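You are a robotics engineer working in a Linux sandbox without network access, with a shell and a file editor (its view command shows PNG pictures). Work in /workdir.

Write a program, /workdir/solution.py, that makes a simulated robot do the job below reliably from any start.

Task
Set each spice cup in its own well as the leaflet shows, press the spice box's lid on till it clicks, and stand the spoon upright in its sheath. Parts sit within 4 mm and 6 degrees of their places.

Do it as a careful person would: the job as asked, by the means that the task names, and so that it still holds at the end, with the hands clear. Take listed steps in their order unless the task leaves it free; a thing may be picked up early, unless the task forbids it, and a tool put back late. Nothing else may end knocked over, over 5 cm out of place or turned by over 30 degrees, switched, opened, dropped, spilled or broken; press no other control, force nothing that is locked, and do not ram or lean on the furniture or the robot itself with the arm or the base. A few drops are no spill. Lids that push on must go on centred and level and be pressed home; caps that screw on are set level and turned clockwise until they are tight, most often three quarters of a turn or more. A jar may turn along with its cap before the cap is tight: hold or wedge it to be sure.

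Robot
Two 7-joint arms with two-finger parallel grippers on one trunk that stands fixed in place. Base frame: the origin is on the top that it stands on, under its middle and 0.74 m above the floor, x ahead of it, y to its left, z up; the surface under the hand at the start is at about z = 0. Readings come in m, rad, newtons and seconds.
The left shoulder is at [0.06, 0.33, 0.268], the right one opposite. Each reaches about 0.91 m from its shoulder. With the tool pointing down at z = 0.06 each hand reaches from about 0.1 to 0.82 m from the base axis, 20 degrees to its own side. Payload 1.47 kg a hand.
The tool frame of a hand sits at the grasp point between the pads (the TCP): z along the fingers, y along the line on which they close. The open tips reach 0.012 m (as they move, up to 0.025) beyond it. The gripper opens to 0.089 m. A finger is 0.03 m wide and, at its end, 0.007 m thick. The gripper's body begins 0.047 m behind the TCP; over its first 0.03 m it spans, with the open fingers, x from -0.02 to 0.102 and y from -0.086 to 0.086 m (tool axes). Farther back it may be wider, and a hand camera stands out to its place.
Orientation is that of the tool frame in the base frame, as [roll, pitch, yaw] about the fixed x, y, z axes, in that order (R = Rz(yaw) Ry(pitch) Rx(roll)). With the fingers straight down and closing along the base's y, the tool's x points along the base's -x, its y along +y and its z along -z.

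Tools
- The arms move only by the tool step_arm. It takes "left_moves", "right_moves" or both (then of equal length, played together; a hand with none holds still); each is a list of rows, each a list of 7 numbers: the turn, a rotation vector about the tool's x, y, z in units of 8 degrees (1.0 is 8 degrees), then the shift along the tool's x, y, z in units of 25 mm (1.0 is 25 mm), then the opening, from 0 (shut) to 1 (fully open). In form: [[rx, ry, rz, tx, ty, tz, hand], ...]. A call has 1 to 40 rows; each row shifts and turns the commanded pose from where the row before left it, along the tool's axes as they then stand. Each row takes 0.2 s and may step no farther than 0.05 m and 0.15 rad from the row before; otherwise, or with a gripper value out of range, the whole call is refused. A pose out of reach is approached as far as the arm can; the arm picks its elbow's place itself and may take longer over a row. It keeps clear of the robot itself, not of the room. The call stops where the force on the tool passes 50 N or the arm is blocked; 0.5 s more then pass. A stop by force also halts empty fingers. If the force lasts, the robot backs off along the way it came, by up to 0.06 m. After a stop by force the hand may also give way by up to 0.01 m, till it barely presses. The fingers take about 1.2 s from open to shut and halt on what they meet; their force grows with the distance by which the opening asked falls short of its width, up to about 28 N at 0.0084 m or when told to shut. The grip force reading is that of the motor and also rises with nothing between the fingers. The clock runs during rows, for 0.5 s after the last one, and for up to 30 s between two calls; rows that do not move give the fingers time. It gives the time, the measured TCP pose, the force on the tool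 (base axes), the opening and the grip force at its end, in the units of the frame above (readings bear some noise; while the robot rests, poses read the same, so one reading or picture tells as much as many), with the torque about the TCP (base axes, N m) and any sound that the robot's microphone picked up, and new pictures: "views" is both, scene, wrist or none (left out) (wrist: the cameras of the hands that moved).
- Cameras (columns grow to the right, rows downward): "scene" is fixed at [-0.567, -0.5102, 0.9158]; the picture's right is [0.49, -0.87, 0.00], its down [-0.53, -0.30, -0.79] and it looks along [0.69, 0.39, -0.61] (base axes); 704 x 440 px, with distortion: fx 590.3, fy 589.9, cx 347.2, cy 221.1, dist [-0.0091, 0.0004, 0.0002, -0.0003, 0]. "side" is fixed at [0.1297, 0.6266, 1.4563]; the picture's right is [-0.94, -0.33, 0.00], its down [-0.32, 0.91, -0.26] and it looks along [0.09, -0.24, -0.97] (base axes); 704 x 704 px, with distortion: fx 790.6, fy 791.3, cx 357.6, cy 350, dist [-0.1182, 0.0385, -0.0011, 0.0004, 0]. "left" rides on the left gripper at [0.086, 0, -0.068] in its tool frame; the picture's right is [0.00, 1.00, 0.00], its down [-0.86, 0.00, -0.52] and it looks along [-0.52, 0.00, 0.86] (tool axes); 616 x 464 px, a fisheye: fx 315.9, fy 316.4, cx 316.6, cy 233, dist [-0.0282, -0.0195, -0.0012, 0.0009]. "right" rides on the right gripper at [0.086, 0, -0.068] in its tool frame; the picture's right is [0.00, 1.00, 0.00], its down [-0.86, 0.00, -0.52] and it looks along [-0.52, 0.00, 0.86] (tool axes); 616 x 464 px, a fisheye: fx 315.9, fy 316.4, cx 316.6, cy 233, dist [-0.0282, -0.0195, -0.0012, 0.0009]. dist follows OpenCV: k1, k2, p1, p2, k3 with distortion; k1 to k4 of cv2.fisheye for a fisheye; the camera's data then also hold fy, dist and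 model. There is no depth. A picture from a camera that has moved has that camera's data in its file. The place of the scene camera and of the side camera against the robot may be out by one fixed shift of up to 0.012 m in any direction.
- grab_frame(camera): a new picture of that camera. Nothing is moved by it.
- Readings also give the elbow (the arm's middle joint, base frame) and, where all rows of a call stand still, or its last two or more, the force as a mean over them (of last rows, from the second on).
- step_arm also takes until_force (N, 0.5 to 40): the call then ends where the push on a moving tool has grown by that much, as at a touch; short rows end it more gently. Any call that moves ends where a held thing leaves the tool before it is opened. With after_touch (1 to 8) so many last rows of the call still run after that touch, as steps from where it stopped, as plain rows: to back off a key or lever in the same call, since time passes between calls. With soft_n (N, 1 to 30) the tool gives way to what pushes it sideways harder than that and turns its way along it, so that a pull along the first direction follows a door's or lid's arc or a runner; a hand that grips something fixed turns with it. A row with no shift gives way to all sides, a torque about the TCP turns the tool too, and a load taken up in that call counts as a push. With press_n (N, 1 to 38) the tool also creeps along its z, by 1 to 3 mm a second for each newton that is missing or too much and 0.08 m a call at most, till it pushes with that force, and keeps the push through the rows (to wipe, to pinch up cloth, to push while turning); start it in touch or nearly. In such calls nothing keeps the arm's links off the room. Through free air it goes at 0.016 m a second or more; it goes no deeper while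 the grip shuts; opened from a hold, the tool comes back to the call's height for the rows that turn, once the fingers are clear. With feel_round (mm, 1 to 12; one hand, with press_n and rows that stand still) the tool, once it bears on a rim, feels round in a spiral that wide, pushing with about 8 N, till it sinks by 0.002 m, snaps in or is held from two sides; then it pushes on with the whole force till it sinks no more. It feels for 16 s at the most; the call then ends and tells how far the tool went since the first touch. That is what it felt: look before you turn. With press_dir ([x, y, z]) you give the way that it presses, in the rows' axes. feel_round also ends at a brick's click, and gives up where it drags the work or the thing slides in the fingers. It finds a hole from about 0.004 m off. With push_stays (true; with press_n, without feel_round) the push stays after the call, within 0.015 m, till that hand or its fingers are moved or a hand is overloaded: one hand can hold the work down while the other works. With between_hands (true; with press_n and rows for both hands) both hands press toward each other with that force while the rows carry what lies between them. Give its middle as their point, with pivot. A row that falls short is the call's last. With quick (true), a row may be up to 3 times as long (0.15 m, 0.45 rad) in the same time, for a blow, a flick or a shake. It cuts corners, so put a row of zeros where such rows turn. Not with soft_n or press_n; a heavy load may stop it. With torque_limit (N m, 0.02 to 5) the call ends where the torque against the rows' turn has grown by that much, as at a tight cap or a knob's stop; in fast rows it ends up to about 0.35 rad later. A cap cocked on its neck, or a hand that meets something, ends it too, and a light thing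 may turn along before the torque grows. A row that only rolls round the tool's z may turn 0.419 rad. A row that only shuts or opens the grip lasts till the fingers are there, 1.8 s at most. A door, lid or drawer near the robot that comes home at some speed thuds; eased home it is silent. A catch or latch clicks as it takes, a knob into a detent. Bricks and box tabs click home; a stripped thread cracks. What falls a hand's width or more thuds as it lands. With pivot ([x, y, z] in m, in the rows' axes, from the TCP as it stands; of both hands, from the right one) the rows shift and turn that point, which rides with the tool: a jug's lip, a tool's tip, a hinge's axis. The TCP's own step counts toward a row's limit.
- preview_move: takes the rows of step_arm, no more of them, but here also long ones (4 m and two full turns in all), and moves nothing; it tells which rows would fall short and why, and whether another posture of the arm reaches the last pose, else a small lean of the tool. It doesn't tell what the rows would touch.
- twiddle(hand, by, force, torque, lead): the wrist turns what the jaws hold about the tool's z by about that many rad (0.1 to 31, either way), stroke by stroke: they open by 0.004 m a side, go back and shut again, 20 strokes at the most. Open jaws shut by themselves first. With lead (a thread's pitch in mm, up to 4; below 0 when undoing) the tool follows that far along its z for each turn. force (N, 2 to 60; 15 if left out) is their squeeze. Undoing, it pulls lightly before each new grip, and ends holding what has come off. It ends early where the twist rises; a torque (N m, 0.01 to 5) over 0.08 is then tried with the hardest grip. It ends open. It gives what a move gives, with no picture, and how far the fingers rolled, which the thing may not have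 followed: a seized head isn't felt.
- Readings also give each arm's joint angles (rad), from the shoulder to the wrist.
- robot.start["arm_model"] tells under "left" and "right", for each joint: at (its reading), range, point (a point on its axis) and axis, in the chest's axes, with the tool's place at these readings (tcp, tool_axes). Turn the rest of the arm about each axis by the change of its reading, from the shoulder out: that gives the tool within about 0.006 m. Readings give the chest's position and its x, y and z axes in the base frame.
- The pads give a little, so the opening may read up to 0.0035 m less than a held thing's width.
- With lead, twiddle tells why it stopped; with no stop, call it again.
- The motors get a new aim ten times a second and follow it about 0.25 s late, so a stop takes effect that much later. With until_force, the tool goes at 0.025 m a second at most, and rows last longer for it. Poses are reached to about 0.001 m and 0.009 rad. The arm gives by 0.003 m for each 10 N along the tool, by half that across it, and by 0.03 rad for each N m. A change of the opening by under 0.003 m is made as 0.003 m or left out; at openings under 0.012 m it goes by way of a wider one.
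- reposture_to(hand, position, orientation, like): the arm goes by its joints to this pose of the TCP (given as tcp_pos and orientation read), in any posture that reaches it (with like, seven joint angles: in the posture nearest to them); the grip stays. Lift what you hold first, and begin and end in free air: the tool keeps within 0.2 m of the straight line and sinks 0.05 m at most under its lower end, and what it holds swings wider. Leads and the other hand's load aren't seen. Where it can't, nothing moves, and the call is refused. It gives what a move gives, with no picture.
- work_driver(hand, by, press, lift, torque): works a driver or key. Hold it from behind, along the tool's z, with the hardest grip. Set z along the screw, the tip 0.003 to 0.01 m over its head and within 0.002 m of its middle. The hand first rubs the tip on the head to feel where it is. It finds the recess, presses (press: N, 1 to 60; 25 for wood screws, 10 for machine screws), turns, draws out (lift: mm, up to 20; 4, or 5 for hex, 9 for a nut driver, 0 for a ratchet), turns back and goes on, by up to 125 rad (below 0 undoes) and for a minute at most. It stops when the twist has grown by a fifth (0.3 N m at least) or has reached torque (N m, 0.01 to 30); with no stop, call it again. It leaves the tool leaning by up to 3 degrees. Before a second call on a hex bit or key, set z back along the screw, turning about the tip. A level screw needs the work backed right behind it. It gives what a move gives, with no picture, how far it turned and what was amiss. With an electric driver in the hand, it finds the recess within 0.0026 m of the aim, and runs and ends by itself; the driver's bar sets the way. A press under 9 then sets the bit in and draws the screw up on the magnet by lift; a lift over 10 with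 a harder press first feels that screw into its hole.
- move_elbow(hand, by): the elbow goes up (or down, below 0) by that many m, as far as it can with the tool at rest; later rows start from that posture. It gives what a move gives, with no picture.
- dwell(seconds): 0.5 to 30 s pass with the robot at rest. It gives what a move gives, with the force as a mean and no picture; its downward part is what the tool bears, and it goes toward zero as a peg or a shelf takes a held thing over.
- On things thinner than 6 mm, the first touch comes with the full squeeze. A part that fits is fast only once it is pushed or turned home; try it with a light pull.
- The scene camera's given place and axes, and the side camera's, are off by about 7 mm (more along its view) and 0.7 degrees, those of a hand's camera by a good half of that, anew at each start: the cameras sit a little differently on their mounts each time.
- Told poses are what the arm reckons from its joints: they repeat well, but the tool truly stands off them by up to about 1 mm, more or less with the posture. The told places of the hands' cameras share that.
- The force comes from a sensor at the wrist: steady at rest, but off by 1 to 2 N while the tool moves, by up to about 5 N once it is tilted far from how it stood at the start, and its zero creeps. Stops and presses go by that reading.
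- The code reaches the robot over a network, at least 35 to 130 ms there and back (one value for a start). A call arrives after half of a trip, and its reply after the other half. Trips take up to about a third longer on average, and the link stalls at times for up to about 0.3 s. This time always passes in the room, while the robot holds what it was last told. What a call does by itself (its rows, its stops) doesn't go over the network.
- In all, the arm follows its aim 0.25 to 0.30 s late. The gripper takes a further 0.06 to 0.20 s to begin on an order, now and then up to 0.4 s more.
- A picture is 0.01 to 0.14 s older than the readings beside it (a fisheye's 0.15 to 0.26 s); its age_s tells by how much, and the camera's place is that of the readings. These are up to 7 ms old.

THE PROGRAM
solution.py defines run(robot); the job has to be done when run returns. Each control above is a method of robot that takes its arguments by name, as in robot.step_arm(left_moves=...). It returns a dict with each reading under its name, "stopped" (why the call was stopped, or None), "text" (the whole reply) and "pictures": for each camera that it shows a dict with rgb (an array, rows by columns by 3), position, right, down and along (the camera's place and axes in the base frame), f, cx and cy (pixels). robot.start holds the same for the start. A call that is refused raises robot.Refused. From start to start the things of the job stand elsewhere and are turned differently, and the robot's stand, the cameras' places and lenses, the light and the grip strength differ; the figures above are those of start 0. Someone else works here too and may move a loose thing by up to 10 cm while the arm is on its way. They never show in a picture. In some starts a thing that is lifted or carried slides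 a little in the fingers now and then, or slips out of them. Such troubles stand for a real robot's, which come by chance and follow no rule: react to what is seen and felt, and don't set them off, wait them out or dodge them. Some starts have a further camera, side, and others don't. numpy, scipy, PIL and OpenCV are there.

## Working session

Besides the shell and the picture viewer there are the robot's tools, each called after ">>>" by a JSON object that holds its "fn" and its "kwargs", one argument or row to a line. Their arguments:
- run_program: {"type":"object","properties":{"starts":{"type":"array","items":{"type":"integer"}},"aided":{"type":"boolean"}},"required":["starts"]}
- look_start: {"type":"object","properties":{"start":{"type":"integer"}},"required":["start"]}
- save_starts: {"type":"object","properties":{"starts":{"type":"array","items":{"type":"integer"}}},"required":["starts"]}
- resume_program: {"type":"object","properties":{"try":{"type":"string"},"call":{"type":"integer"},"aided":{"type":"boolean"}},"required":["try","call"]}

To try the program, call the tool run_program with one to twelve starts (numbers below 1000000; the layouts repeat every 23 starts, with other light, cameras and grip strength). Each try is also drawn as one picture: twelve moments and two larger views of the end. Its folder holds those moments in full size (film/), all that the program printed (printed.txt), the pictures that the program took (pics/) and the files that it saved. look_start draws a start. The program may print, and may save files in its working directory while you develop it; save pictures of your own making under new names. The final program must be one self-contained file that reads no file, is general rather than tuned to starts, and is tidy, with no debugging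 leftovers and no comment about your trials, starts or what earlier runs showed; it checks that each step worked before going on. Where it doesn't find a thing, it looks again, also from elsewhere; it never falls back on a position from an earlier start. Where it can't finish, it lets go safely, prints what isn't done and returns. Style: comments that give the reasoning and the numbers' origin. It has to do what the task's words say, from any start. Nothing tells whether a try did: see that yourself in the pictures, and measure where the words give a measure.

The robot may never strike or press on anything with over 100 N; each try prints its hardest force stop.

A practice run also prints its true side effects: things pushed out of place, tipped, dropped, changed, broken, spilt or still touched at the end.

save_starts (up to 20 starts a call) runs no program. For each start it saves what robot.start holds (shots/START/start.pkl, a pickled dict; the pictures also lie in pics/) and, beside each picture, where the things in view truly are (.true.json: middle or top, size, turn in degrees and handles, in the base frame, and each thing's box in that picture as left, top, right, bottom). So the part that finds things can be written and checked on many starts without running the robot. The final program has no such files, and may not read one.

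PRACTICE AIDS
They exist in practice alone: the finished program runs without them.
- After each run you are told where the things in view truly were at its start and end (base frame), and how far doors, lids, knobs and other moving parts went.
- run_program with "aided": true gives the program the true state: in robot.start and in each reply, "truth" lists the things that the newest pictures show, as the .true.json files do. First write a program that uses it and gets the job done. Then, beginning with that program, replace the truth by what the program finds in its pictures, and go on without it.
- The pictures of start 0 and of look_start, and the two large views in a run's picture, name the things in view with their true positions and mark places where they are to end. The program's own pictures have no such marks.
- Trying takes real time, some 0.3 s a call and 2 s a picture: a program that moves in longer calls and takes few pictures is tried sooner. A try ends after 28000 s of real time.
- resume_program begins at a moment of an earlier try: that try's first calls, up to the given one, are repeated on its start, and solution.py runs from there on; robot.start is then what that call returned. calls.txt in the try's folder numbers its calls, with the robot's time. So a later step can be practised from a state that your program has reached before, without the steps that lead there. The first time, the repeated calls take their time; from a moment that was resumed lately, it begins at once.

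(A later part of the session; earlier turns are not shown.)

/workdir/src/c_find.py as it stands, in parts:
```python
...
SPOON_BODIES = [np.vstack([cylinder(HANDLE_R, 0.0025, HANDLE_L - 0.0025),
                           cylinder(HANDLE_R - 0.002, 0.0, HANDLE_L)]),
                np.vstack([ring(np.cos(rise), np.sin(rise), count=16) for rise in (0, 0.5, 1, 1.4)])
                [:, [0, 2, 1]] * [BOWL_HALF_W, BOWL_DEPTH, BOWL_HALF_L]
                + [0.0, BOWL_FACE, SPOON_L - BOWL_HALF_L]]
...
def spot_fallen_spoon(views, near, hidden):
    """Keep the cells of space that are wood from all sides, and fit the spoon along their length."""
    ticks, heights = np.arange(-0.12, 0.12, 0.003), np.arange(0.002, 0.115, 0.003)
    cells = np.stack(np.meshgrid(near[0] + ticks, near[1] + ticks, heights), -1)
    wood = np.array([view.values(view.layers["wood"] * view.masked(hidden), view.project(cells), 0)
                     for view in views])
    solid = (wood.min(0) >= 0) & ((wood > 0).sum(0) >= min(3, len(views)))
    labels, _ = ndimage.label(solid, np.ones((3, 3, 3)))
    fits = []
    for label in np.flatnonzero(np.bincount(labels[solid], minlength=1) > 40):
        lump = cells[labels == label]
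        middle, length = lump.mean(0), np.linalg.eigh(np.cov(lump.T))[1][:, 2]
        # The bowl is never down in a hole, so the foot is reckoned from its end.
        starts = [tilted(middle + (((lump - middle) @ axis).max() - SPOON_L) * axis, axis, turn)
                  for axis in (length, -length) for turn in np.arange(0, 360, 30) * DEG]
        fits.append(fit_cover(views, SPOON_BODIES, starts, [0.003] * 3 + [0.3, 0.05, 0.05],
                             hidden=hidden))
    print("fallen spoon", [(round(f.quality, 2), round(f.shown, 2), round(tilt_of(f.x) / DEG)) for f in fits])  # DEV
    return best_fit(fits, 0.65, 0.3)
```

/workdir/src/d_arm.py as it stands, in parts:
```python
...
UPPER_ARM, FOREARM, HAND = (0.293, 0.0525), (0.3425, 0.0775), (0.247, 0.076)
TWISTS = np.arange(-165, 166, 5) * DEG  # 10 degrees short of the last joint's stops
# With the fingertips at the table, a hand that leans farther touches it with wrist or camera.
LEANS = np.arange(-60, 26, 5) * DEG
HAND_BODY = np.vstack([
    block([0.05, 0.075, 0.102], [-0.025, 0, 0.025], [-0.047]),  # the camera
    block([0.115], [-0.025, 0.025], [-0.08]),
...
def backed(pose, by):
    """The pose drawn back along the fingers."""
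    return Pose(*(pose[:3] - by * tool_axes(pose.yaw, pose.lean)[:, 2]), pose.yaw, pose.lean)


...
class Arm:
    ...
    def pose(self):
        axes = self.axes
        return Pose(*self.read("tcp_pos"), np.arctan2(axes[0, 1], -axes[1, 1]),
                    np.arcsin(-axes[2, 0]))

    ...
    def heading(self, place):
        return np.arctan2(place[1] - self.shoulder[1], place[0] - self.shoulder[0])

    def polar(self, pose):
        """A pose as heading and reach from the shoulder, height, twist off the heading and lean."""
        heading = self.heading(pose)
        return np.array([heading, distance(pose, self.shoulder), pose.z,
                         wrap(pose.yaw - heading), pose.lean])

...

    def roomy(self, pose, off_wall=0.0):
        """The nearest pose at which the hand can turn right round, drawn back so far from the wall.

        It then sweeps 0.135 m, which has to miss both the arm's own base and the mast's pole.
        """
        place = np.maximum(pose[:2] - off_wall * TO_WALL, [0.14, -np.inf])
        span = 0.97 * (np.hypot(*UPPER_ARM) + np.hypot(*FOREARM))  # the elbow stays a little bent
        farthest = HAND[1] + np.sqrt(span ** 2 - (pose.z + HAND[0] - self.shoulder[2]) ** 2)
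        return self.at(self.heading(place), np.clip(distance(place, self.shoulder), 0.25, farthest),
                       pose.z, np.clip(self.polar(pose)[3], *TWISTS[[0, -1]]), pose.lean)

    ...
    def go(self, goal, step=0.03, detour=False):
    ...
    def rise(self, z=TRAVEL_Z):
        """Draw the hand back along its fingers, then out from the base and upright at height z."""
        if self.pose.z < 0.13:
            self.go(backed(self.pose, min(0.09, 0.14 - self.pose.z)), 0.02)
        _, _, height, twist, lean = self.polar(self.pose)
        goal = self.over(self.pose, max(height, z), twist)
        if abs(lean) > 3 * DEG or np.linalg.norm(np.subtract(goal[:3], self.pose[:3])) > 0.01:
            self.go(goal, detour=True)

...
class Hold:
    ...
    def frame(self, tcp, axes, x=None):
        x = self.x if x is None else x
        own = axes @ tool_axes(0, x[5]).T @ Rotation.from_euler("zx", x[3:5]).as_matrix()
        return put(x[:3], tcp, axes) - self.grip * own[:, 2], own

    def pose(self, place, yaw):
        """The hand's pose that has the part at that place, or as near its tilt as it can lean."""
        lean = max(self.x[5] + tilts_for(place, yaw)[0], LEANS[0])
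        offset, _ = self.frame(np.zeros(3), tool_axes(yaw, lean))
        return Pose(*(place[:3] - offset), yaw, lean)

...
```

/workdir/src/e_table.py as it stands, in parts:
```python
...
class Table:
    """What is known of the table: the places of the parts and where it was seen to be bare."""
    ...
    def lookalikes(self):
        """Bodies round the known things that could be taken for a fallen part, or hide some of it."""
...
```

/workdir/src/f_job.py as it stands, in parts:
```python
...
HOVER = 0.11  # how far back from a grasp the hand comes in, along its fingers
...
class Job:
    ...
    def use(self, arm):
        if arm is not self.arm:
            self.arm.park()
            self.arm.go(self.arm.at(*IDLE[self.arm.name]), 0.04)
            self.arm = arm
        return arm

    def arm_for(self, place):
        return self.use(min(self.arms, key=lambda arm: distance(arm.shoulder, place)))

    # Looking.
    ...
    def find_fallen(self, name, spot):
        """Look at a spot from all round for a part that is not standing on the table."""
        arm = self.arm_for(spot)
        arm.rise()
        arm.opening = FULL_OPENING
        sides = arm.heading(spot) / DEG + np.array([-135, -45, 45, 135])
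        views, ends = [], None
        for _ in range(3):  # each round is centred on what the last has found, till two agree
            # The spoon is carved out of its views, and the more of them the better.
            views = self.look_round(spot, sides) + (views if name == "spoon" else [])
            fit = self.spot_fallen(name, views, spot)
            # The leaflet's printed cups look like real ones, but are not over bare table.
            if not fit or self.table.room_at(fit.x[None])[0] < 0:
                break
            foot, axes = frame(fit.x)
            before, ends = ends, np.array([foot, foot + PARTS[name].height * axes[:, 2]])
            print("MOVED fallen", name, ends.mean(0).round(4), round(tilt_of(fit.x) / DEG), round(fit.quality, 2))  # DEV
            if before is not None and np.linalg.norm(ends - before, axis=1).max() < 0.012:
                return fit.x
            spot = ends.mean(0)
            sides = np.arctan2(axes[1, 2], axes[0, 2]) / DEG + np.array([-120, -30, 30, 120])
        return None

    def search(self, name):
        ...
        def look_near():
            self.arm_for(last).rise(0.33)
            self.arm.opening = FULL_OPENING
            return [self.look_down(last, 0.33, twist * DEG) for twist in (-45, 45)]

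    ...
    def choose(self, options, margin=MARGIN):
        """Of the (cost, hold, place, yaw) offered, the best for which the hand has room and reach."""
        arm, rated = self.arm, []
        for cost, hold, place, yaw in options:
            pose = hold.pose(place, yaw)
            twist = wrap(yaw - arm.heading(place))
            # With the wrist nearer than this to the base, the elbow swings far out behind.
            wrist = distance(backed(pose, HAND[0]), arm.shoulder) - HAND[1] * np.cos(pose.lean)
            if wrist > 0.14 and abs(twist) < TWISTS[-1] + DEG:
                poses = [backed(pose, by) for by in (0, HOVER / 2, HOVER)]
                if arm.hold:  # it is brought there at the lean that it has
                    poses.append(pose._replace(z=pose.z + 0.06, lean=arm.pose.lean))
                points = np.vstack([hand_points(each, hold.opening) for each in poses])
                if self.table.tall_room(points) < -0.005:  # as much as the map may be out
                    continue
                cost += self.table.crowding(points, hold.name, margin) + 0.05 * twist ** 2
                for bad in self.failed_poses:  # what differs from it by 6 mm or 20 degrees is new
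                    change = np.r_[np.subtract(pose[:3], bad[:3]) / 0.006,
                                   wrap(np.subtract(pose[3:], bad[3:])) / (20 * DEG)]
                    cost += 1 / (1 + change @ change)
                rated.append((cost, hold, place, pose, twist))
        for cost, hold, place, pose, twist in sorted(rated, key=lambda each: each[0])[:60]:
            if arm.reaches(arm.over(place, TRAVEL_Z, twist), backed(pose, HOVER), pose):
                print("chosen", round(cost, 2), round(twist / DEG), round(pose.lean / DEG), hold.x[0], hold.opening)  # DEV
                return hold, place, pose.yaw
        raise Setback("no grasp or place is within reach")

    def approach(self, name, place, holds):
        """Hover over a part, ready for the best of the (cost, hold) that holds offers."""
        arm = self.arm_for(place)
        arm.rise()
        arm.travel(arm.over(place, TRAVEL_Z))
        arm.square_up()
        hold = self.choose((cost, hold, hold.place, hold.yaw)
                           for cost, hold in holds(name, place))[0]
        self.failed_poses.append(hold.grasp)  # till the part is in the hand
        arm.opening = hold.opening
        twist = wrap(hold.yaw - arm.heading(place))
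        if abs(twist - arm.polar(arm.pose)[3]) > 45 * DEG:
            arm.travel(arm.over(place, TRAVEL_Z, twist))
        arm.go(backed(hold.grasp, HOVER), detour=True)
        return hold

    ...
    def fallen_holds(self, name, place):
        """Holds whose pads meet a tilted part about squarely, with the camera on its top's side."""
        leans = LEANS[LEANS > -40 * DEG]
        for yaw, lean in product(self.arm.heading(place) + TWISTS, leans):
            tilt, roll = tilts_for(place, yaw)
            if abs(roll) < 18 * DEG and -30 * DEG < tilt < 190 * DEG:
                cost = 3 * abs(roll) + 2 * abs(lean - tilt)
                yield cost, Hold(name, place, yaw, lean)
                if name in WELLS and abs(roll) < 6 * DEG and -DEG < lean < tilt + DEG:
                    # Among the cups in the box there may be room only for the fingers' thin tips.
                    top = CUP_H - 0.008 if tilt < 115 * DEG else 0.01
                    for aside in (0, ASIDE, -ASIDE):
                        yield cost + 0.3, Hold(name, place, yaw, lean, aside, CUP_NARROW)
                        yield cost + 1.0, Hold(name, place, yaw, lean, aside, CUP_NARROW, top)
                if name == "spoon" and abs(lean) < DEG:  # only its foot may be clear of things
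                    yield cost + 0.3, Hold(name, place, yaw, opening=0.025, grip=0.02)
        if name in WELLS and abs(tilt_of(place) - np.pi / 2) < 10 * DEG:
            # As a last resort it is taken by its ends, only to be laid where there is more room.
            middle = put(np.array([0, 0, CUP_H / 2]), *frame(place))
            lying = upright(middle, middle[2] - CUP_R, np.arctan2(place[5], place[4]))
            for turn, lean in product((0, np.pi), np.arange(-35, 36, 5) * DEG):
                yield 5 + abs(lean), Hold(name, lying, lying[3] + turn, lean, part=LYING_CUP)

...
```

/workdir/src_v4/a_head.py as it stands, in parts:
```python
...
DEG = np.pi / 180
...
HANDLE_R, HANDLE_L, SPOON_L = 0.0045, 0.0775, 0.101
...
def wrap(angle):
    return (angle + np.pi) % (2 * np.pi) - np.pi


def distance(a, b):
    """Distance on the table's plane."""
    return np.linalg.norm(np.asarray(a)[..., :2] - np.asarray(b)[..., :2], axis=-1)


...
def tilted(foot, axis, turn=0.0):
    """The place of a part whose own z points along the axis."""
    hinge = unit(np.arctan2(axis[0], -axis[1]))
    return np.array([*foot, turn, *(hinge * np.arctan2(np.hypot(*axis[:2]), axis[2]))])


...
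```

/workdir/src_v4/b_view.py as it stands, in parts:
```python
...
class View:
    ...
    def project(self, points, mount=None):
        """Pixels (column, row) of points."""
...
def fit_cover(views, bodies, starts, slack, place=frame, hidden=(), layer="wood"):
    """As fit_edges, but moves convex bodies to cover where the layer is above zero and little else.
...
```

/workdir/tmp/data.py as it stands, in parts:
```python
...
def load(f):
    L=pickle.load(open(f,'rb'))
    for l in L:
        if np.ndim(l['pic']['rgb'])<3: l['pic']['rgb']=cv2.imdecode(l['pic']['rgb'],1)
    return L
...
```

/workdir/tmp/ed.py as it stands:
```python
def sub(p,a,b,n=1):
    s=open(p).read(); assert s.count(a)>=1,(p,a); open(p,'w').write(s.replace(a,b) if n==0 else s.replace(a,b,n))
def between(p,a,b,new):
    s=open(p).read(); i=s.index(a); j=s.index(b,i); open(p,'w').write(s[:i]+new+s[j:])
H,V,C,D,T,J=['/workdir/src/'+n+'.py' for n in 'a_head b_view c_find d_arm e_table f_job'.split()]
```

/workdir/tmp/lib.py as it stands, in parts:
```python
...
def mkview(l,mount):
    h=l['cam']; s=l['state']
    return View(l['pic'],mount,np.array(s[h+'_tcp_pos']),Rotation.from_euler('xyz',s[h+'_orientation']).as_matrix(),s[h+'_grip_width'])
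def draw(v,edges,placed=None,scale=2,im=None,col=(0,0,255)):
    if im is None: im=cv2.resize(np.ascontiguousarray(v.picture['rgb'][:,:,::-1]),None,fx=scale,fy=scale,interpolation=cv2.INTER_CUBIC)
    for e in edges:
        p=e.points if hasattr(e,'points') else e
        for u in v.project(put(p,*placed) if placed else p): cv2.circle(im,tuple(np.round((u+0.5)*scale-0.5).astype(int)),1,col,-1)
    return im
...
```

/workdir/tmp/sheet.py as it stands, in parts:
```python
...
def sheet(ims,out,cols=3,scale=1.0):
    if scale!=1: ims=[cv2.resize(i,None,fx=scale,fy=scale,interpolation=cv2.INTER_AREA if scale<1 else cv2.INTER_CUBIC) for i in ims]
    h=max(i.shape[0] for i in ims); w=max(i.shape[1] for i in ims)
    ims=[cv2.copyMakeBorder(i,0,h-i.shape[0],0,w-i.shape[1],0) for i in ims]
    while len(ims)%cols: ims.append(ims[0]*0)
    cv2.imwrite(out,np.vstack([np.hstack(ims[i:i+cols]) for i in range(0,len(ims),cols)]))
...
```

View /workdir/tmp/a.png

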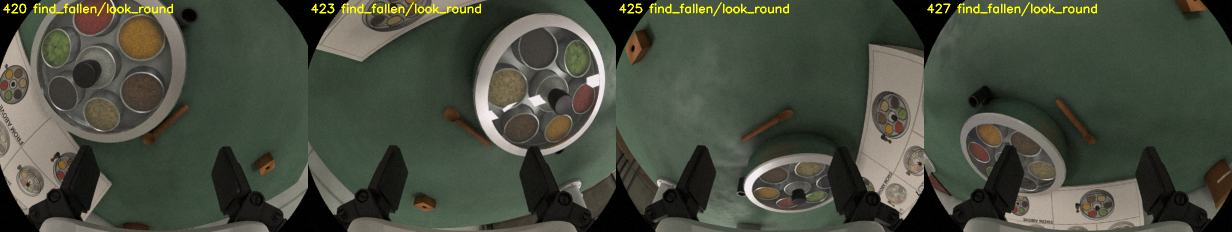

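```bash
cd /workdir; PYTHONPATH=tmp python - <<'E'
from ed import *
sub(D,'''LEANS = np.arange(-60, 26, 5) * DEG
''','''LEANS = np.arange(-60, 26, 5) * DEG
FAR_OVER = -42 * DEG  # from this lean on, the wrist is more beside the fingers than over them
''')
sub(D,'''    def roomy(self, pose''','''    def suits(self, pose):
        """Whether the last joint stays off its stops and the elbow within bounds.

        The elbow swings far out behind as the wrist nears the base and, if the hand leans far over,
        to the side that it leans to. The right one has the wall on its right.
        """
        twist = self.polar(pose)[3]
        wrist = distance(backed(pose, HAND[0]), self.shoulder) - HAND[1] * np.cos(pose.lean)
        if pose.lean < FAR_OVER and (wrist < 0.2 or self.name == "right" and twist > -15 * DEG):
            return False
        return wrist > 0.14 and abs(twist) < TWISTS[-1] + DEG

    def roomy(self, pose''')
sub(D,'''            self.go(backed(self.pose, min(0.09, 0.14 - self.pose.z)), 0.02)
''','''            by = min(0.09, 0.14 - self.pose.z)
            self.go(backed(self.pose, by) if self.pose.lean > FAR_OVER
                    else self.pose._replace(z=self.pose.z + by), 0.02)
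''')
sub(D,'''"""Draw the hand back along its fingers, then out''','''"""Draw the hand clear of the table, then out''')
between(J,'''            twist = wrap(yaw - arm.heading(place))
            # With the wrist nearer''','''                poses = [backed(pose, by) for by in (0, HOVER / 2''','''            twist = wrap(yaw - arm.heading(place))
            if arm.suits(pose):
''')
sub(J,'''    def arm_for(self, place):
        return self.use(min(self.arms, key=lambda arm: distance(arm.shoulder, place)))
''','''    def arm_for(self, name, place):
        """The nearer arm. The left one has more room to lean over with a fallen spoon."""
        border = -0.1 if name == "spoon" and name not in self.table.loose else 0.0
        return self.use(self.arms[int(place[1] > border)])
''')
sub(J,'self.arm_for(spot)','self.arm_for(name, spot)')
sub(J,'self.arm_for(last)','self.arm_for(name, last)')
sub(J,'''        arm = self.arm_for(place)
        arm.rise()
        arm.travel''','''        arm = self.arm_for(name, place)
        arm.rise()
        arm.travel''')
sub(J,'self.arm_for(place)','self.arm_for("spoon", place)')
sub(J,'opening=0.025, grip=0.02)','opening=0.02, grip=0.01)')
sub(C,'''        starts = [tilted(middle + (((lump - middle) @ axis).max() - SPOON_L) * axis, axis, turn)
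                  for axis in (length, -length) for turn in np.arange(0, 360, 30) * DEG]
        fits.append(fit_cover(views, SPOON_BODIES, starts, [0.003] * 3 + [0.3, 0.05, 0.05],
                             hidden=hidden))
''','''        for axis in (length, -length):
            foot = middle + (((lump - middle) @ axis).max() - SPOON_L) * axis
            starts = [tilted(foot, axis, turn) for turn in np.arange(0, 360, 30) * DEG]
            fits.append(fit_cover(views, SPOON_BODIES, starts, [0.003] * 3 + [0.3, 0.05, 0.05],
                                  hidden=hidden))
''')
E
grep -n "arm_for" src/f_job.py; cd tmp; cat > t10.py <<'E'
from lib import *
import zlib
run='036_start144'
S={c:pickle.loads(zlib.decompress(b)) for c,b in pickle.load(open(f'/workdir/runs/{run}/snaps.pkl','rb')).items()}
s=S[max(c for c in S if c<460)]; tb=Table(); tb.__dict__.update(s['table'])
L=[l for l in load(f'/workdir/runs/{run}/log.pkl') if 457<=l['call']<=474]
V=[mkview(l,s['mounts'][l['cam']=='left']) for l in L]; print(len(V),[t for t in L[-1]['truth'] if t['name']=='spice spoon'])
for vs in (V[:4],V):
    f=spot_fallen_spoon(vs,np.array([.526,.2]),tb.lookalikes()); print(f.x,frame(f.x)[1][:,2])
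ims=[]
for v in V[:4]:
    im=draw(v,SPOON_BODIES,frame(f.x),scale=3); u=(v.project(np.array([.526,.2,0]))*3).astype(int); ims.append(np.pad(im,((150,150),(150,150),(0,0)))[u[1]:u[1]+300,u[0]:u[0]+300])
sheet(ims,'a.png',4,1.0)
E
python t10.py | cut -c1-400
```

```text
34:    def arm_for(self, name, place):
122:        arm = self.arm_for(name, spot)
148:            self.arm_for(name, last).rise(0.33)
197:        arm = self.arm_for(name, place)
485:            arm = self.arm_for("spoon", place)
8 [{'name': 'spice spoon', 'centre': [0.525, 0.201, 0.005], 'size': [0.019, 0.01, 0.101], 'yaw': 109.0, 'tilt': 90, 'foot_top_z': [0.0, 0.01]}]
fallen spoon [(np.float64(0.88), np.float64(1.0), 90), (np.float64(0.78), np.float64(1.0), 92)]
[ 0.5729  0.2184  0.0054  2.126   0.5384 -1.4773] [-0.9395 -0.3424 -0.0016]
fallen spoon [(np.float64(0.92), np.float64(1.0), 89), (np.float64(0.78), np.float64(1.0), 93)]
[ 0.5722  0.2177  0.0048  2.0354  0.5209 -1.4712] [-0.9426 -0.3337  0.0101]
```

View /workdir/tmp/a.png

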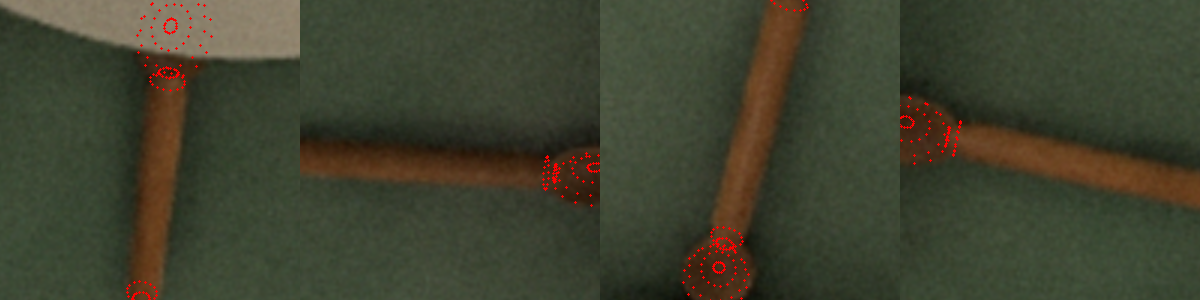

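```bash
cd /workdir; cat build.sh; ./build.sh dev runs/036_start140 362
```

```text
#!/bin/bash
cd /workdir
python - "$@" <<'P'
import glob,sys
parts=[open(f).read().strip('\n') for f in sorted(glob.glob('src/[a-z]_*.py'))]
if 'dev' in sys.argv:
    d=open('tmp/dev.py').read().strip('\n')
    if len(sys.argv)>2:
        import pickle,base64
        S=pickle.load(open(f'runs/{sys.argv[2]}/snaps.pkl','rb')); print(list(S))
        d=d.replace('_STATE = None','_STATE = '+repr(base64.b64encode(S[int(sys.argv[3])])))
    import os
    if os.environ.get('DROP'): d=d.replace('_DROP = None','_DROP = lambda r: '+os.environ['DROP'])
    parts.append(d)
else:
    parts=['\n'.join(l for l in p.split('\n') if not l.endswith('# DEV')) for p in parts]
open('solution.py','w').write('\n\n\n'.join(parts)+'\n')
P
python -c "import ast;ast.parse(open('/workdir/solution.py').read())"; wc -l solution.py
1924 solution.pyTraceback (most recent call last):
  File "<stdin>", line 7, in <module>
FileNotFoundError: [Errno 2] No such file or directory: 'runs/runs/036_start140/snaps.pkl'
```

>>> {"fn": "resume_program", "kwargs": {
  "try": "036_start140",
  "call": 362,
  "aided": true
}}

```text
start 140: the program crashed; ended at 664 s after 0 calls; force stops 0; side effects: none; picture: runs/037_start140/film.png
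truly, at the start (base frame, m): spice box middle [0.336, 0.124, 0.02], turned -135.0 degrees; salt cup middle [0.284, 0.368, 0.021], turned -55.0 degrees; turmeric cup middle [0.129, -0.135, 0.021], turned 45.0 degrees; chilli cup middle [0.2, 0.276, 0.021], turned -43.0 degrees; cardamom cup middle [0.638, 0.519, 0.021], turned -67.0 degrees; mustard seed cup middle [0.497, 0.07, 0.021], turned 87.0 degrees; coriander cup middle [0.23, -0.105, 0.021], turned 104.0 degrees; cumin cup middle [0.114, 0.105, 0.021], turned 101.0 degrees; spice spoon middle [0.479, 0.428, 0.055], turned -170.0 degrees; spice box lid middle [0.576, 0.252, 0.027], turned -136.0 degrees; spoon stand middle [0.479, 0.428, 0.014], turned -170.0 degrees; leaflet middle [0.558, -0.077, 0.133], turned -135.0 degrees
truly, at the end (base frame, m): spice box middle [0.336, 0.124, 0.02], turned -135.0 degrees; salt cup middle [0.347, 0.135, 0.025], turned -65.0 degrees; turmeric cup middle [0.301, 0.089, 0.025], turned -26.0 degrees; chilli cup middle [0.363, 0.072, 0.025], turned -84.0 degrees; cardamom cup middle [0.408, 0.118, 0.025], turned -101.0 degrees; mustard seed cup middle [0.392, 0.18, 0.025], turned 122.0 degrees; coriander cup middle [0.33, 0.197, 0.025], turned 154.0 degrees; cumin cup middle [0.285, 0.151, 0.025], turned 149.0 degrees; spice spoon middle [0.163, 0.035, 0.005], turned -20.0 degrees; spice box lid middle [0.347, 0.134, 0.049], turned 164.0 degrees; second socket switch middle [0.281, -0.493, 0.407], turned to -7.0 degrees (shut -7.0, open 7.0); leaflet middle [0.558, -0.077, 0.133], turned -135.0 degrees; spoon stand middle [0.479, 0.428, 0.014], turned -170.0 degrees
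truly, parts that move: second socket switch turns from -7 (shut) to 7 (open) degrees: -7 at the start, -7 to -7 on the way, -7 at the end
Traceback (most recent call last):
  File "solution.py", line 1877, in run
    rng = np.random.default_rng(_zlib.crc32(np.asarray(robot.start['pictures']['left']['rgb']).tobytes()) if not _STATE else 0)
                                                       ~~~~~~~~~~~~~~~~~~~~~~~^^^^^^^^
KeyError: 'left'
```

```bash
cd /workdir; ls; cat build.sh; wc -l src/*
```

```text
build.sh
pics
runs
shots
solution.py
src
src_v1
src_v3
src_v4
start0
tmp
#!/bin/bash
cd /workdir
python - "$@" <<'P'
import glob,sys
parts=[open(f).read().strip('\n') for f in sorted(glob.glob('src/[a-z]_*.py'))]
if 'dev' in sys.argv:
    d=open('tmp/dev.py').read().strip('\n')
    if len(sys.argv)>2:
        import pickle,base64
        S=pickle.load(open(f'runs/{sys.argv[2]}/snaps.pkl','rb')); print(list(S))
        d=d.replace('_STATE = None','_STATE = '+repr(base64.b64encode(S[int(sys.argv[3])])))
    import os
    if os.environ.get('DROP'): d=d.replace('_DROP = None','_DROP = lambda r: '+os.environ['DROP'])
    parts.append(d)
else:
    parts=['\n'.join(l for l in p.split('\n') if not l.endswith('# DEV')) for p in parts]
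open('solution.py','w').write('\n\n\n'.join(parts)+'\n')
P
python -c "import ast;ast.parse(open('/workdir/solution.py').read())"; wc -l solution.py
  149 src/a_head.py
  239 src/b_view.py
  310 src/c_find.py
  371 src/d_arm.py
  229 src/e_table.py
  568 src/f_job.py
 1866 total
```

```bash
cd /workdir; cat src/a_head.py src/b_view.py
```

```text
"""Fill the spice box as its leaflet shows, press its lid on and stand the spoon in its sheath.

The hand cameras find everything. Their mounts are first calibrated on the box, and each part is
then measured again just before it is taken, while it is held and after it is let go, by fitting
its known shape to the picture. Lengths are in m and angles in rad, in the base frame. A part's
place is six numbers: the middle of its foot, its turn, and its tilt as a rotation vector's x and y.
"""
from collections import namedtuple
from contextlib import suppress
from copy import copy
from functools import partial
from itertools import product

import cv2
import numpy as np
from scipy import ndimage
from scipy.optimize import least_squares, linear_sum_assignment, minimize
from scipy.spatial.transform import Rotation

DEG = np.pi / 180
UPRIGHT_ENOUGH = 4 * DEG  # of the 6 degrees allowed; the rest is for the error of the measure

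# The leaflet's steps in their order. Well 0 is the one next to the sheath and the others follow
# anticlockwise, as in its picture "from above"; None is the middle well.
WELLS = {"salt": None, "chilli": 1, "turmeric": 0, "mustard seed": 3, "cardamom": 2,
         "cumin": 5, "coriander": 4}

# Colours as log(red/green), log(blue/green) and log brightness, each less that of the table top
# in the same picture, which cancels the camera's exposure and colour cast.
SPICE_TINTS = {"salt": (0.24, 0.12, 0.78), "chilli": (1.2, 0.02, -0.12),
               "turmeric": (0.55, -1.0, 0.41), "mustard seed": (0.33, 0.11, -0.58),
               "cardamom": (0.03, -0.49, 0.19), "cumin": (0.52, -0.19, -0.15),
               "coriander": (0.35, -0.19, 0.5)}
WOOD_TINT = (0.55, -0.26)
GREY_TINT = np.array([0.22, 0.13])

# Sizes of the parts, measured in calibrated pictures and by touch.
CUP_R, CUP_H, CUP_RIM = 0.026, 0.042, (0.0253, 0.0263)  # the rim's crest and its outer edge
CUP_FOOT_R, SPICE_R = 0.0225, 0.024
WELL_PITCH, WELL_R, WELL_TOP = 0.064, 0.0279, 0.022
BOX_R, BOX_SHOULDER, RIM_R, RIM_TOP = 0.103, 0.0265, 0.0976, 0.0305
SHEATH_OUT, SHEATH_R, SHEATH_HOLE_R, SHEATH_TOP = 0.121, 0.011, 0.0081, 0.0405
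FLOOR = 0.004  # of the wells, the sheath and the hole in the spoon's stand
LID_R, LID_RING, LID_H, KNOB_R, KNOB_TOP = 0.105, (0.0877, 0.1026), 0.0317, 0.014, 0.054
LID_REST, LID_HOME = 0.0235, 0.022  # its foot's height, loose on the box and after the click
STAND_HALF, STAND_H = 0.0217, 0.028
HANDLE_R, HANDLE_L, SPOON_L = 0.0045, 0.0775, 0.101
BOWL_HALF_W, BOWL_HALF_L, BOWL_FACE, BOWL_DEPTH = 0.0093, 0.012, -0.002, 0.0055

# The hand. The fingers swing on a linkage, so their tips pass the TCP by more as they close.
FULL_OPENING = 0.089
TIP_BY_WIDTH = ([0.0, 0.022, 0.053, 0.067, 0.089], [0.0245, 0.025, 0.0226, 0.0196, 0.0125])
FINGER_HALF, TIP_THICK = 0.015, 0.007
TIP_LENGTH, FINGER_THICK = 0.009, 0.0125  # behind its thin tip a finger steps out to this


class Setback(Exception):
    """A step went amiss in a way that a new try may mend."""


class Unseen(Setback):
    """A held part cannot be made out in the picture."""


class Slip(Setback):
    def __init__(self, name, place):
        super().__init__(f"the {name} slipped out of the fingers")
        self.name, self.place = name, place


def unit(angle):
    return np.stack([np.cos(angle), np.sin(angle)], -1)


def wrap(angle):
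    return (angle + np.pi) % (2 * np.pi) - np.pi


def distance(a, b):
    """Distance on the table's plane."""
    return np.linalg.norm(np.asarray(a)[..., :2] - np.asarray(b)[..., :2], axis=-1)


def tip_reach(width):
    return float(np.interp(width, *TIP_BY_WIDTH))


def upright(centre, height=0.0, turn=0.0):
    return np.array([*centre[:2], height, turn, 0.0, 0.0])


def raised(place, by):
    return place + [0, 0, by, 0, 0, 0]


def tilted(foot, axis, turn=0.0):
    """The place of a part whose own z points along the axis."""
    hinge = unit(np.arctan2(axis[0], -axis[1]))
    return np.array([*foot, turn, *(hinge * np.arctan2(np.hypot(*axis[:2]), axis[2]))])


def frame(place):
    """The origin and the axes of a part at that place."""
    tilt, turn = Rotation.from_rotvec([[*place[4:6], 0], [0, 0, place[3]]]).as_matrix()
    return place[:3], tilt @ turn


def tilt_of(place):
    return np.hypot(*place[4:6])


def tilts_for(place, yaw):
    """How far a part is tilted toward yaw (-90 to 270 degrees), and how far to the right of it."""
    axis = frame(place)[1][:, 2]
    return (np.pi / 2 - np.arctan2(axis[2], axis[:2] @ unit(yaw)),
            np.arcsin(np.clip(axis[:2] @ unit(yaw - np.pi / 2), -1, 1)))


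def put(points, origin, axes):
    return origin + points @ axes.T


def well_centre(box, well):
    """The box's turn is the direction of its sheath."""
    return box[:2] + (0 if well is None else WELL_PITCH * unit(box[3] + well * 60 * DEG))


def sheath_centre(box):
    return box[:2] + SHEATH_OUT * unit(box[3])


def ring(radius, height, centre=(0.0, 0.0), count=None):
    """Points round a level circle, anticlockwise from above."""
    count = count or int(np.clip(radius * 1800, 32, 120))
    spokes = radius * unit(np.arange(count) * 2 * np.pi / count)
    return np.c_[spokes + centre[:2], np.full(count, height)]


def disc(radius, height, centre=(0.0, 0.0)):
    return np.vstack([ring(radius * part, height, centre, 12) for part in (0.35, 0.7, 1.0)])


def cylinder(radius, bottom, top, centre=(0.0, 0.0)):
    return np.vstack([ring(radius, height, centre, 16) for height in (bottom, top)])


def block(xs, ys, zs):
    """Points throughout a block, as the grid of the given coordinates."""
    return np.stack(np.meshgrid(xs, ys, zs), -1).reshape(-1, 3)

# ------------------------------------------------------------------------------------ pictures

class View:
    """One picture of a hand camera, with what is needed to measure in it.

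    The camera's pose comes from that of the TCP and from mount, its place and rotation vector in
    the tool's axes. mount is the hand's own array, so a calibration also improves older pictures.
    """

    def __init__(self, picture, mount, tcp, axes, width):
        self.picture, self.mount, self.tcp, self.axes = picture, mount, tcp, axes
        self.focal, self.centre = (picture["f"], picture["fy"]), (picture["cx"], picture["cy"])
        rgb = np.asarray(picture["rgb"], np.float32)
        self.layers = {"grey": rgb.mean(2), "white": rgb.min(2)}
        self.clear = self._mask_hand(width)
        light = np.log(self.layers["grey"] + 4)  # the 4 keeps noise in black from counting
        self.layers["grain"] = (cv2.GaussianBlur(light, (0, 0), 1)
                                - cv2.GaussianBlur(light, (0, 0), 3))

        soft = cv2.GaussianBlur(rgb, (0, 0), 1.0) + 4
        tint = np.log(np.dstack([soft[..., 0] / soft[..., 1], soft[..., 2] / soft[..., 1],
                                 soft.mean(2)]))
        green = (self.clear & (tint[..., 0] < -0.1) & (tint[..., 1] > -0.4)
                 & (tint[..., 0] + tint[..., 1] < -0.24))
        self.tint = tint - np.median(tint[green if green.sum() > 500 else self.clear], 0)
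        # Glare takes the table's colour part of the way to grey, but never off that line.
        greyness = self.tint[..., :2] @ GREY_TINT / (GREY_TINT @ GREY_TINT)
        aside = np.linalg.norm(self.tint[..., :2] - greyness[..., None] * GREY_TINT, axis=2)
        self.layers["table"] = (np.clip((0.8 - greyness) / 0.25, 0, 1)
                                * np.clip((0.2 - aside) / 0.08, 0, 1)).astype(np.float32)
        self.layers["thing"] = 1 - 2 * self.layers["table"]
        # From -1 to 1, with 0 halfway between the warmth (red over blue) of table and wood.
        warmth = (self.tint[..., 0] - self.tint[..., 1]) / (WOOD_TINT[0] - WOOD_TINT[1])
        self.layers["wood"] = np.clip(4 * warmth - 2, -1, 1)

    @property
    def eye(self):
        return put(self.mount[:3], self.tcp, self.axes)

    def _bend(self, angle):
        """OpenCV's fisheye model, whose polynomial would fold back beyond the lens's field."""
        return angle * np.polyval([*self.picture["dist"][3::-1], 1], np.minimum(angle, 1.3) ** 2)

    def project(self, points, mount=None):
        """Pixels (column, row) of points."""
        mount = self.mount if mount is None else mount
        seen = (points - self.tcp) @ self.axes - mount[:3]
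        seen = seen @ Rotation.from_rotvec(mount[3:]).as_matrix()
        off = np.maximum(np.hypot(seen[..., 0], seen[..., 1]), 1e-9)
        scale = self._bend(np.arctan2(off, seen[..., 2])) / off
        return seen[..., :2] * scale[..., None] * self.focal + self.centre

    def rays(self, pixels):
        """The directions in which pixels look."""
        flat = (pixels - self.centre) / self.focal
        off, angles = np.maximum(np.linalg.norm(flat, axis=1), 1e-9), np.linspace(0, 1.3, 200)
        angle = np.interp(off, self._bend(angles), angles)
        seen = np.c_[flat * (np.sin(angle) / off)[:, None], np.cos(angle)]
        return Rotation.from_rotvec(self.mount[3:]).apply(seen) @ self.axes.T

    def unmasked(self):
        """The same picture for measuring a held part, which may come right up to the fingers."""
        view = copy(self)
        view.clear = np.ones_like(self.clear)
        return view

    def masked(self, bodies, clear=None):
        """The clear pixels, less those covered by convex bodies (each given by points)."""
        mask = (self.clear if clear is None else clear).astype(np.uint8)
        for body in bodies:
            cv2.fillConvexPoly(mask, cv2.convexHull(self.project(body).astype(np.int32)), 0)
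        return mask > 0

    def _mask_hand(self, width):
        """Pixels that show neither the hand nor the black corners outside the lens's circle."""
        rows, columns = np.indices(self.layers["grey"].shape)
        right, down = (columns - self.centre[0]) / self.focal[0], (rows - self.centre[1]) / self.focal[1]
        inside = (np.hypot(right, down) < 0.96) & (down < 0.56)  # the hand's body fills the rest
        tip, bodies = tip_reach(width), []
        for side in (1, -1):
            # Fingertip, finger and linkage as (outer thickness, front, back), 3 mm oversize.
            for out, front, back in ((0.010, 0.003, -0.021), (0.017, -0.018, -0.05),
                                     (0.05, -0.04, -0.07)):
                part = block([-0.018, 0.018], side * (width / 2 + np.array([-0.002, out])),
                             [tip + front, tip + back])
                bodies.append(put(part, self.tcp, self.axes))
        return self.masked(bodies, inside)

    def values(self, layer, pixels, order=1):
        return ndimage.map_coordinates(layer, [pixels[..., 1], pixels[..., 0]], order=order, cval=0)

    def tint_at(self, points):
        """The median colour at those of the points that are in view; None if most are not."""
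        pixels = self.project(points)
        shown = self.values(self.clear, pixels, 0)
        if shown.mean() < 0.5:
            return None
        columns, rows = pixels[shown].round().astype(int).T
        return np.median(self.tint[rows, columns], 0)


# An edge is a closed loop of points, the layer to look in and what the layer does there going
# outward: "rise", "fall", "step" (either of them) or "ridge" (a thin bright line).
Edge = namedtuple("Edge", "points layer kind")
Fit = namedtuple("Fit", "x quality shown")


def match_edge(view, edge, pixels, clear, reach):
    """Search across a projected edge, by up to reach pixels, for where the picture has it.

    Returns for each point the outward direction, the pixel found, whether the point is in view
    and whether an edge was there.
    """
    along = np.roll(pixels, -1, 0) - np.roll(pixels, 1, 0)
    along /= np.linalg.norm(along, axis=1, keepdims=True) + 1e-9
    outward = np.c_[-along[:, 1], along[:, 0]]
    steps = np.arange(-reach - 3, reach + 3.01, 0.25)
    lines = pixels[:, None] + steps[:, None] * outward[:, None]
    profile = np.mean([view.values(view.layers[edge.layer], lines + s * along[:, None])
                       for s in (-1, 0, 1)], 0)
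    if edge.kind == "ridge":
        answer = -16 * ndimage.gaussian_filter1d(profile, 4, axis=1, order=2)
    else:
        slope = 4 * ndimage.gaussian_filter1d(profile, 3, axis=1, order=1)
        answer = {"rise": slope, "fall": -slope, "step": abs(slope)}[edge.kind]
    peaks = (answer >= np.roll(answer, 1, 1)) & (answer >= np.roll(answer, -1, 1))
    nearness = np.exp(-0.5 * (steps / reach) ** 2) * (abs(steps) <= reach)
    rated = answer * peaks * nearness
    best, index = rated.argmax(1), np.arange(len(pixels))
    shown = view.values(clear, pixels, 0) & view.values(clear, lines[index, best], 0)
    # Noise alone gives up to about 1.5 grey levels a pixel.
    return outward, lines[index, best], shown, shown & (rated[index, best] > 1.5)


def fit_edges(views, edges, start, slack, place=frame, hidden=(), reaches=(8, 4, 2.5)):
    """Adjust the numbers x till a part's edges, put at place(x), lie on those in the pictures.

    slack says how far each number may well be from its start, 0 to keep it. Six more numbers, if
    there are any, are the camera's mount. What lies behind the hidden bodies is left out. The
    quality is the share of the points in view that end within a pixel of an edge.
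    """
    start, slack = np.array(start, float), np.array(slack, float)
    scale = np.diag(slack)[slack > 0]
    masks = [view.masked(hidden) for view in views]
    points = np.vstack([edge.points for edge in edges])
    ends = np.cumsum([len(edge.points) for edge in edges])[:-1]

    def drawn(y):
        x = start + y @ scale
        placed = put(points, *place(x))
        return [view.project(placed, x[6:] if len(x) > 6 else None) for view in views]

    def misses(y, matches):
        return np.concatenate([((pixels - found) * outward).sum(1)[hit]
                               for pixels, (outward, found, _, hit) in zip(drawn(y), matches)])

    def terms(y, matches, noise):
        miss = misses(y, matches) / noise  # Cauchy's loss lets stray edges count for little
        return np.r_[np.sign(miss) * np.sqrt(np.log1p(miss ** 2)), y]

    y = np.zeros(len(scale))
    for reach in reaches:
        matches = []
        for view, mask, pixels in zip(views, masks, drawn(y)):
            found = [match_edge(view, edge, loop, mask, reach)
                     for edge, loop in zip(edges, np.split(pixels, ends))]
            matches.append([np.concatenate(column) for column in zip(*found)])
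        y = least_squares(terms, y, args=(matches, max(0.4, reach / 6)),
                          xtol=1e-4, ftol=1e-4, max_nfev=25).x
    shown = np.concatenate([match[2] for match in matches])
    quality = (abs(misses(y, matches)) < 1).sum() / max(shown.sum(), 1)
    return Fit(start + y @ scale, quality, shown.mean())


def fit_cover(views, bodies, starts, slack, place=frame, hidden=(), layer="wood"):
    """As fit_edges, but moves convex bodies to cover where the layer is above zero and little else.

    It goes on from the best of the starts. The quality is the share of such pixels in what the
    bodies cover, less their share in the fringe round it.
    """
    scale = np.diag(slack)[np.array(slack) > 0]
    scores = [view.layers[layer] * view.masked(hidden) for view in views]

    def covers(x):
        placed = place(x)
        for view, score in zip(views, scores):
            cover = np.zeros(score.shape, np.uint8)
            for body in bodies:
                corners = (16 * view.project(put(body, *placed))).astype(np.int32)
                cv2.fillConvexPoly(cover, cv2.convexHull(corners), 1, shift=4)
            yield score, cover

    def gain(x):
        return sum(cv2.mean(score, cover)[0] * cv2.countNonZero(cover)
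                   for score, cover in covers(x))

    start, y = max(starts, key=gain), np.zeros(len(scale))
    for size in (1.0, 0.25):
        simplex = np.vstack([y, y + size * np.eye(len(y))])
        # Going as far as the slack costs as much as ten pixels.
        y = minimize(lambda y: 10 * y @ y - gain(start + y @ scale), y, method="Nelder-Mead",
                     options={"initial_simplex": simplex, "xatol": 0.01, "fatol": 1}).x
    inside, outside = [], []
    for score, cover in covers(start + y @ scale):
        inside.extend(score[cover > 0])
        outside.extend(score[cv2.dilate(cover, np.ones((9, 9))) > cv2.dilate(cover, None)])
    shares = [np.sum(np.greater(each, 0)) / max(np.count_nonzero(each), 1)
              for each in (inside, outside)]
    return Fit(start + y @ scale, shares[0] - shares[1],
               np.count_nonzero(inside) / max(len(inside), 1))


def round_patches(view, height, inner, outer, cell):
    """Places, best first, where a band of radii (inner) is no table but a wider band (outer) is.

    The picture is laid flat on the plane at that height first, so that circles there are round.
    """
    eye = view.eye
    span = 1.6 * (eye[2] - height)  # out to 58 degrees off the vertical; flatter views smear
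    ticks = np.arange(-span, span, cell)
    grid = np.stack(np.meshgrid(eye[0] + ticks, eye[1] + ticks, indexing="ij"), -1)
    pixels = view.project(np.dstack([grid, np.full(grid.shape[:2], height)]))
    shown = view.values(view.clear, pixels, 0).astype(np.float32)
    table = view.values(view.layers["table"], pixels) * shown
    size = int(outer[1] / cell)
    radius = cell * np.hypot(*np.mgrid[-size:size + 1, -size:size + 1])

    def share(band):
        kernel = ((radius >= band[0]) & (radius <= band[1])).astype(np.float32)
        part, whole = (cv2.filter2D(layer, -1, kernel / kernel.sum(), borderType=0)
                       for layer in (table, shown))
        return part / np.maximum(whole, 1e-3), whole

    (within, seen), (around, _) = share(inner), share(outer)
    score = (around - within) * (seen > 0.55) * (distance(grid, eye) < span)
    score = cv2.GaussianBlur(score, (0, 0), 1.5)  # so that a flat peak has one highest cell
    peaks = (score == ndimage.maximum_filter(score, 2 * size)) & (score > 0.25)
    return grid[peaks][np.argsort(-score[peaks])]
```

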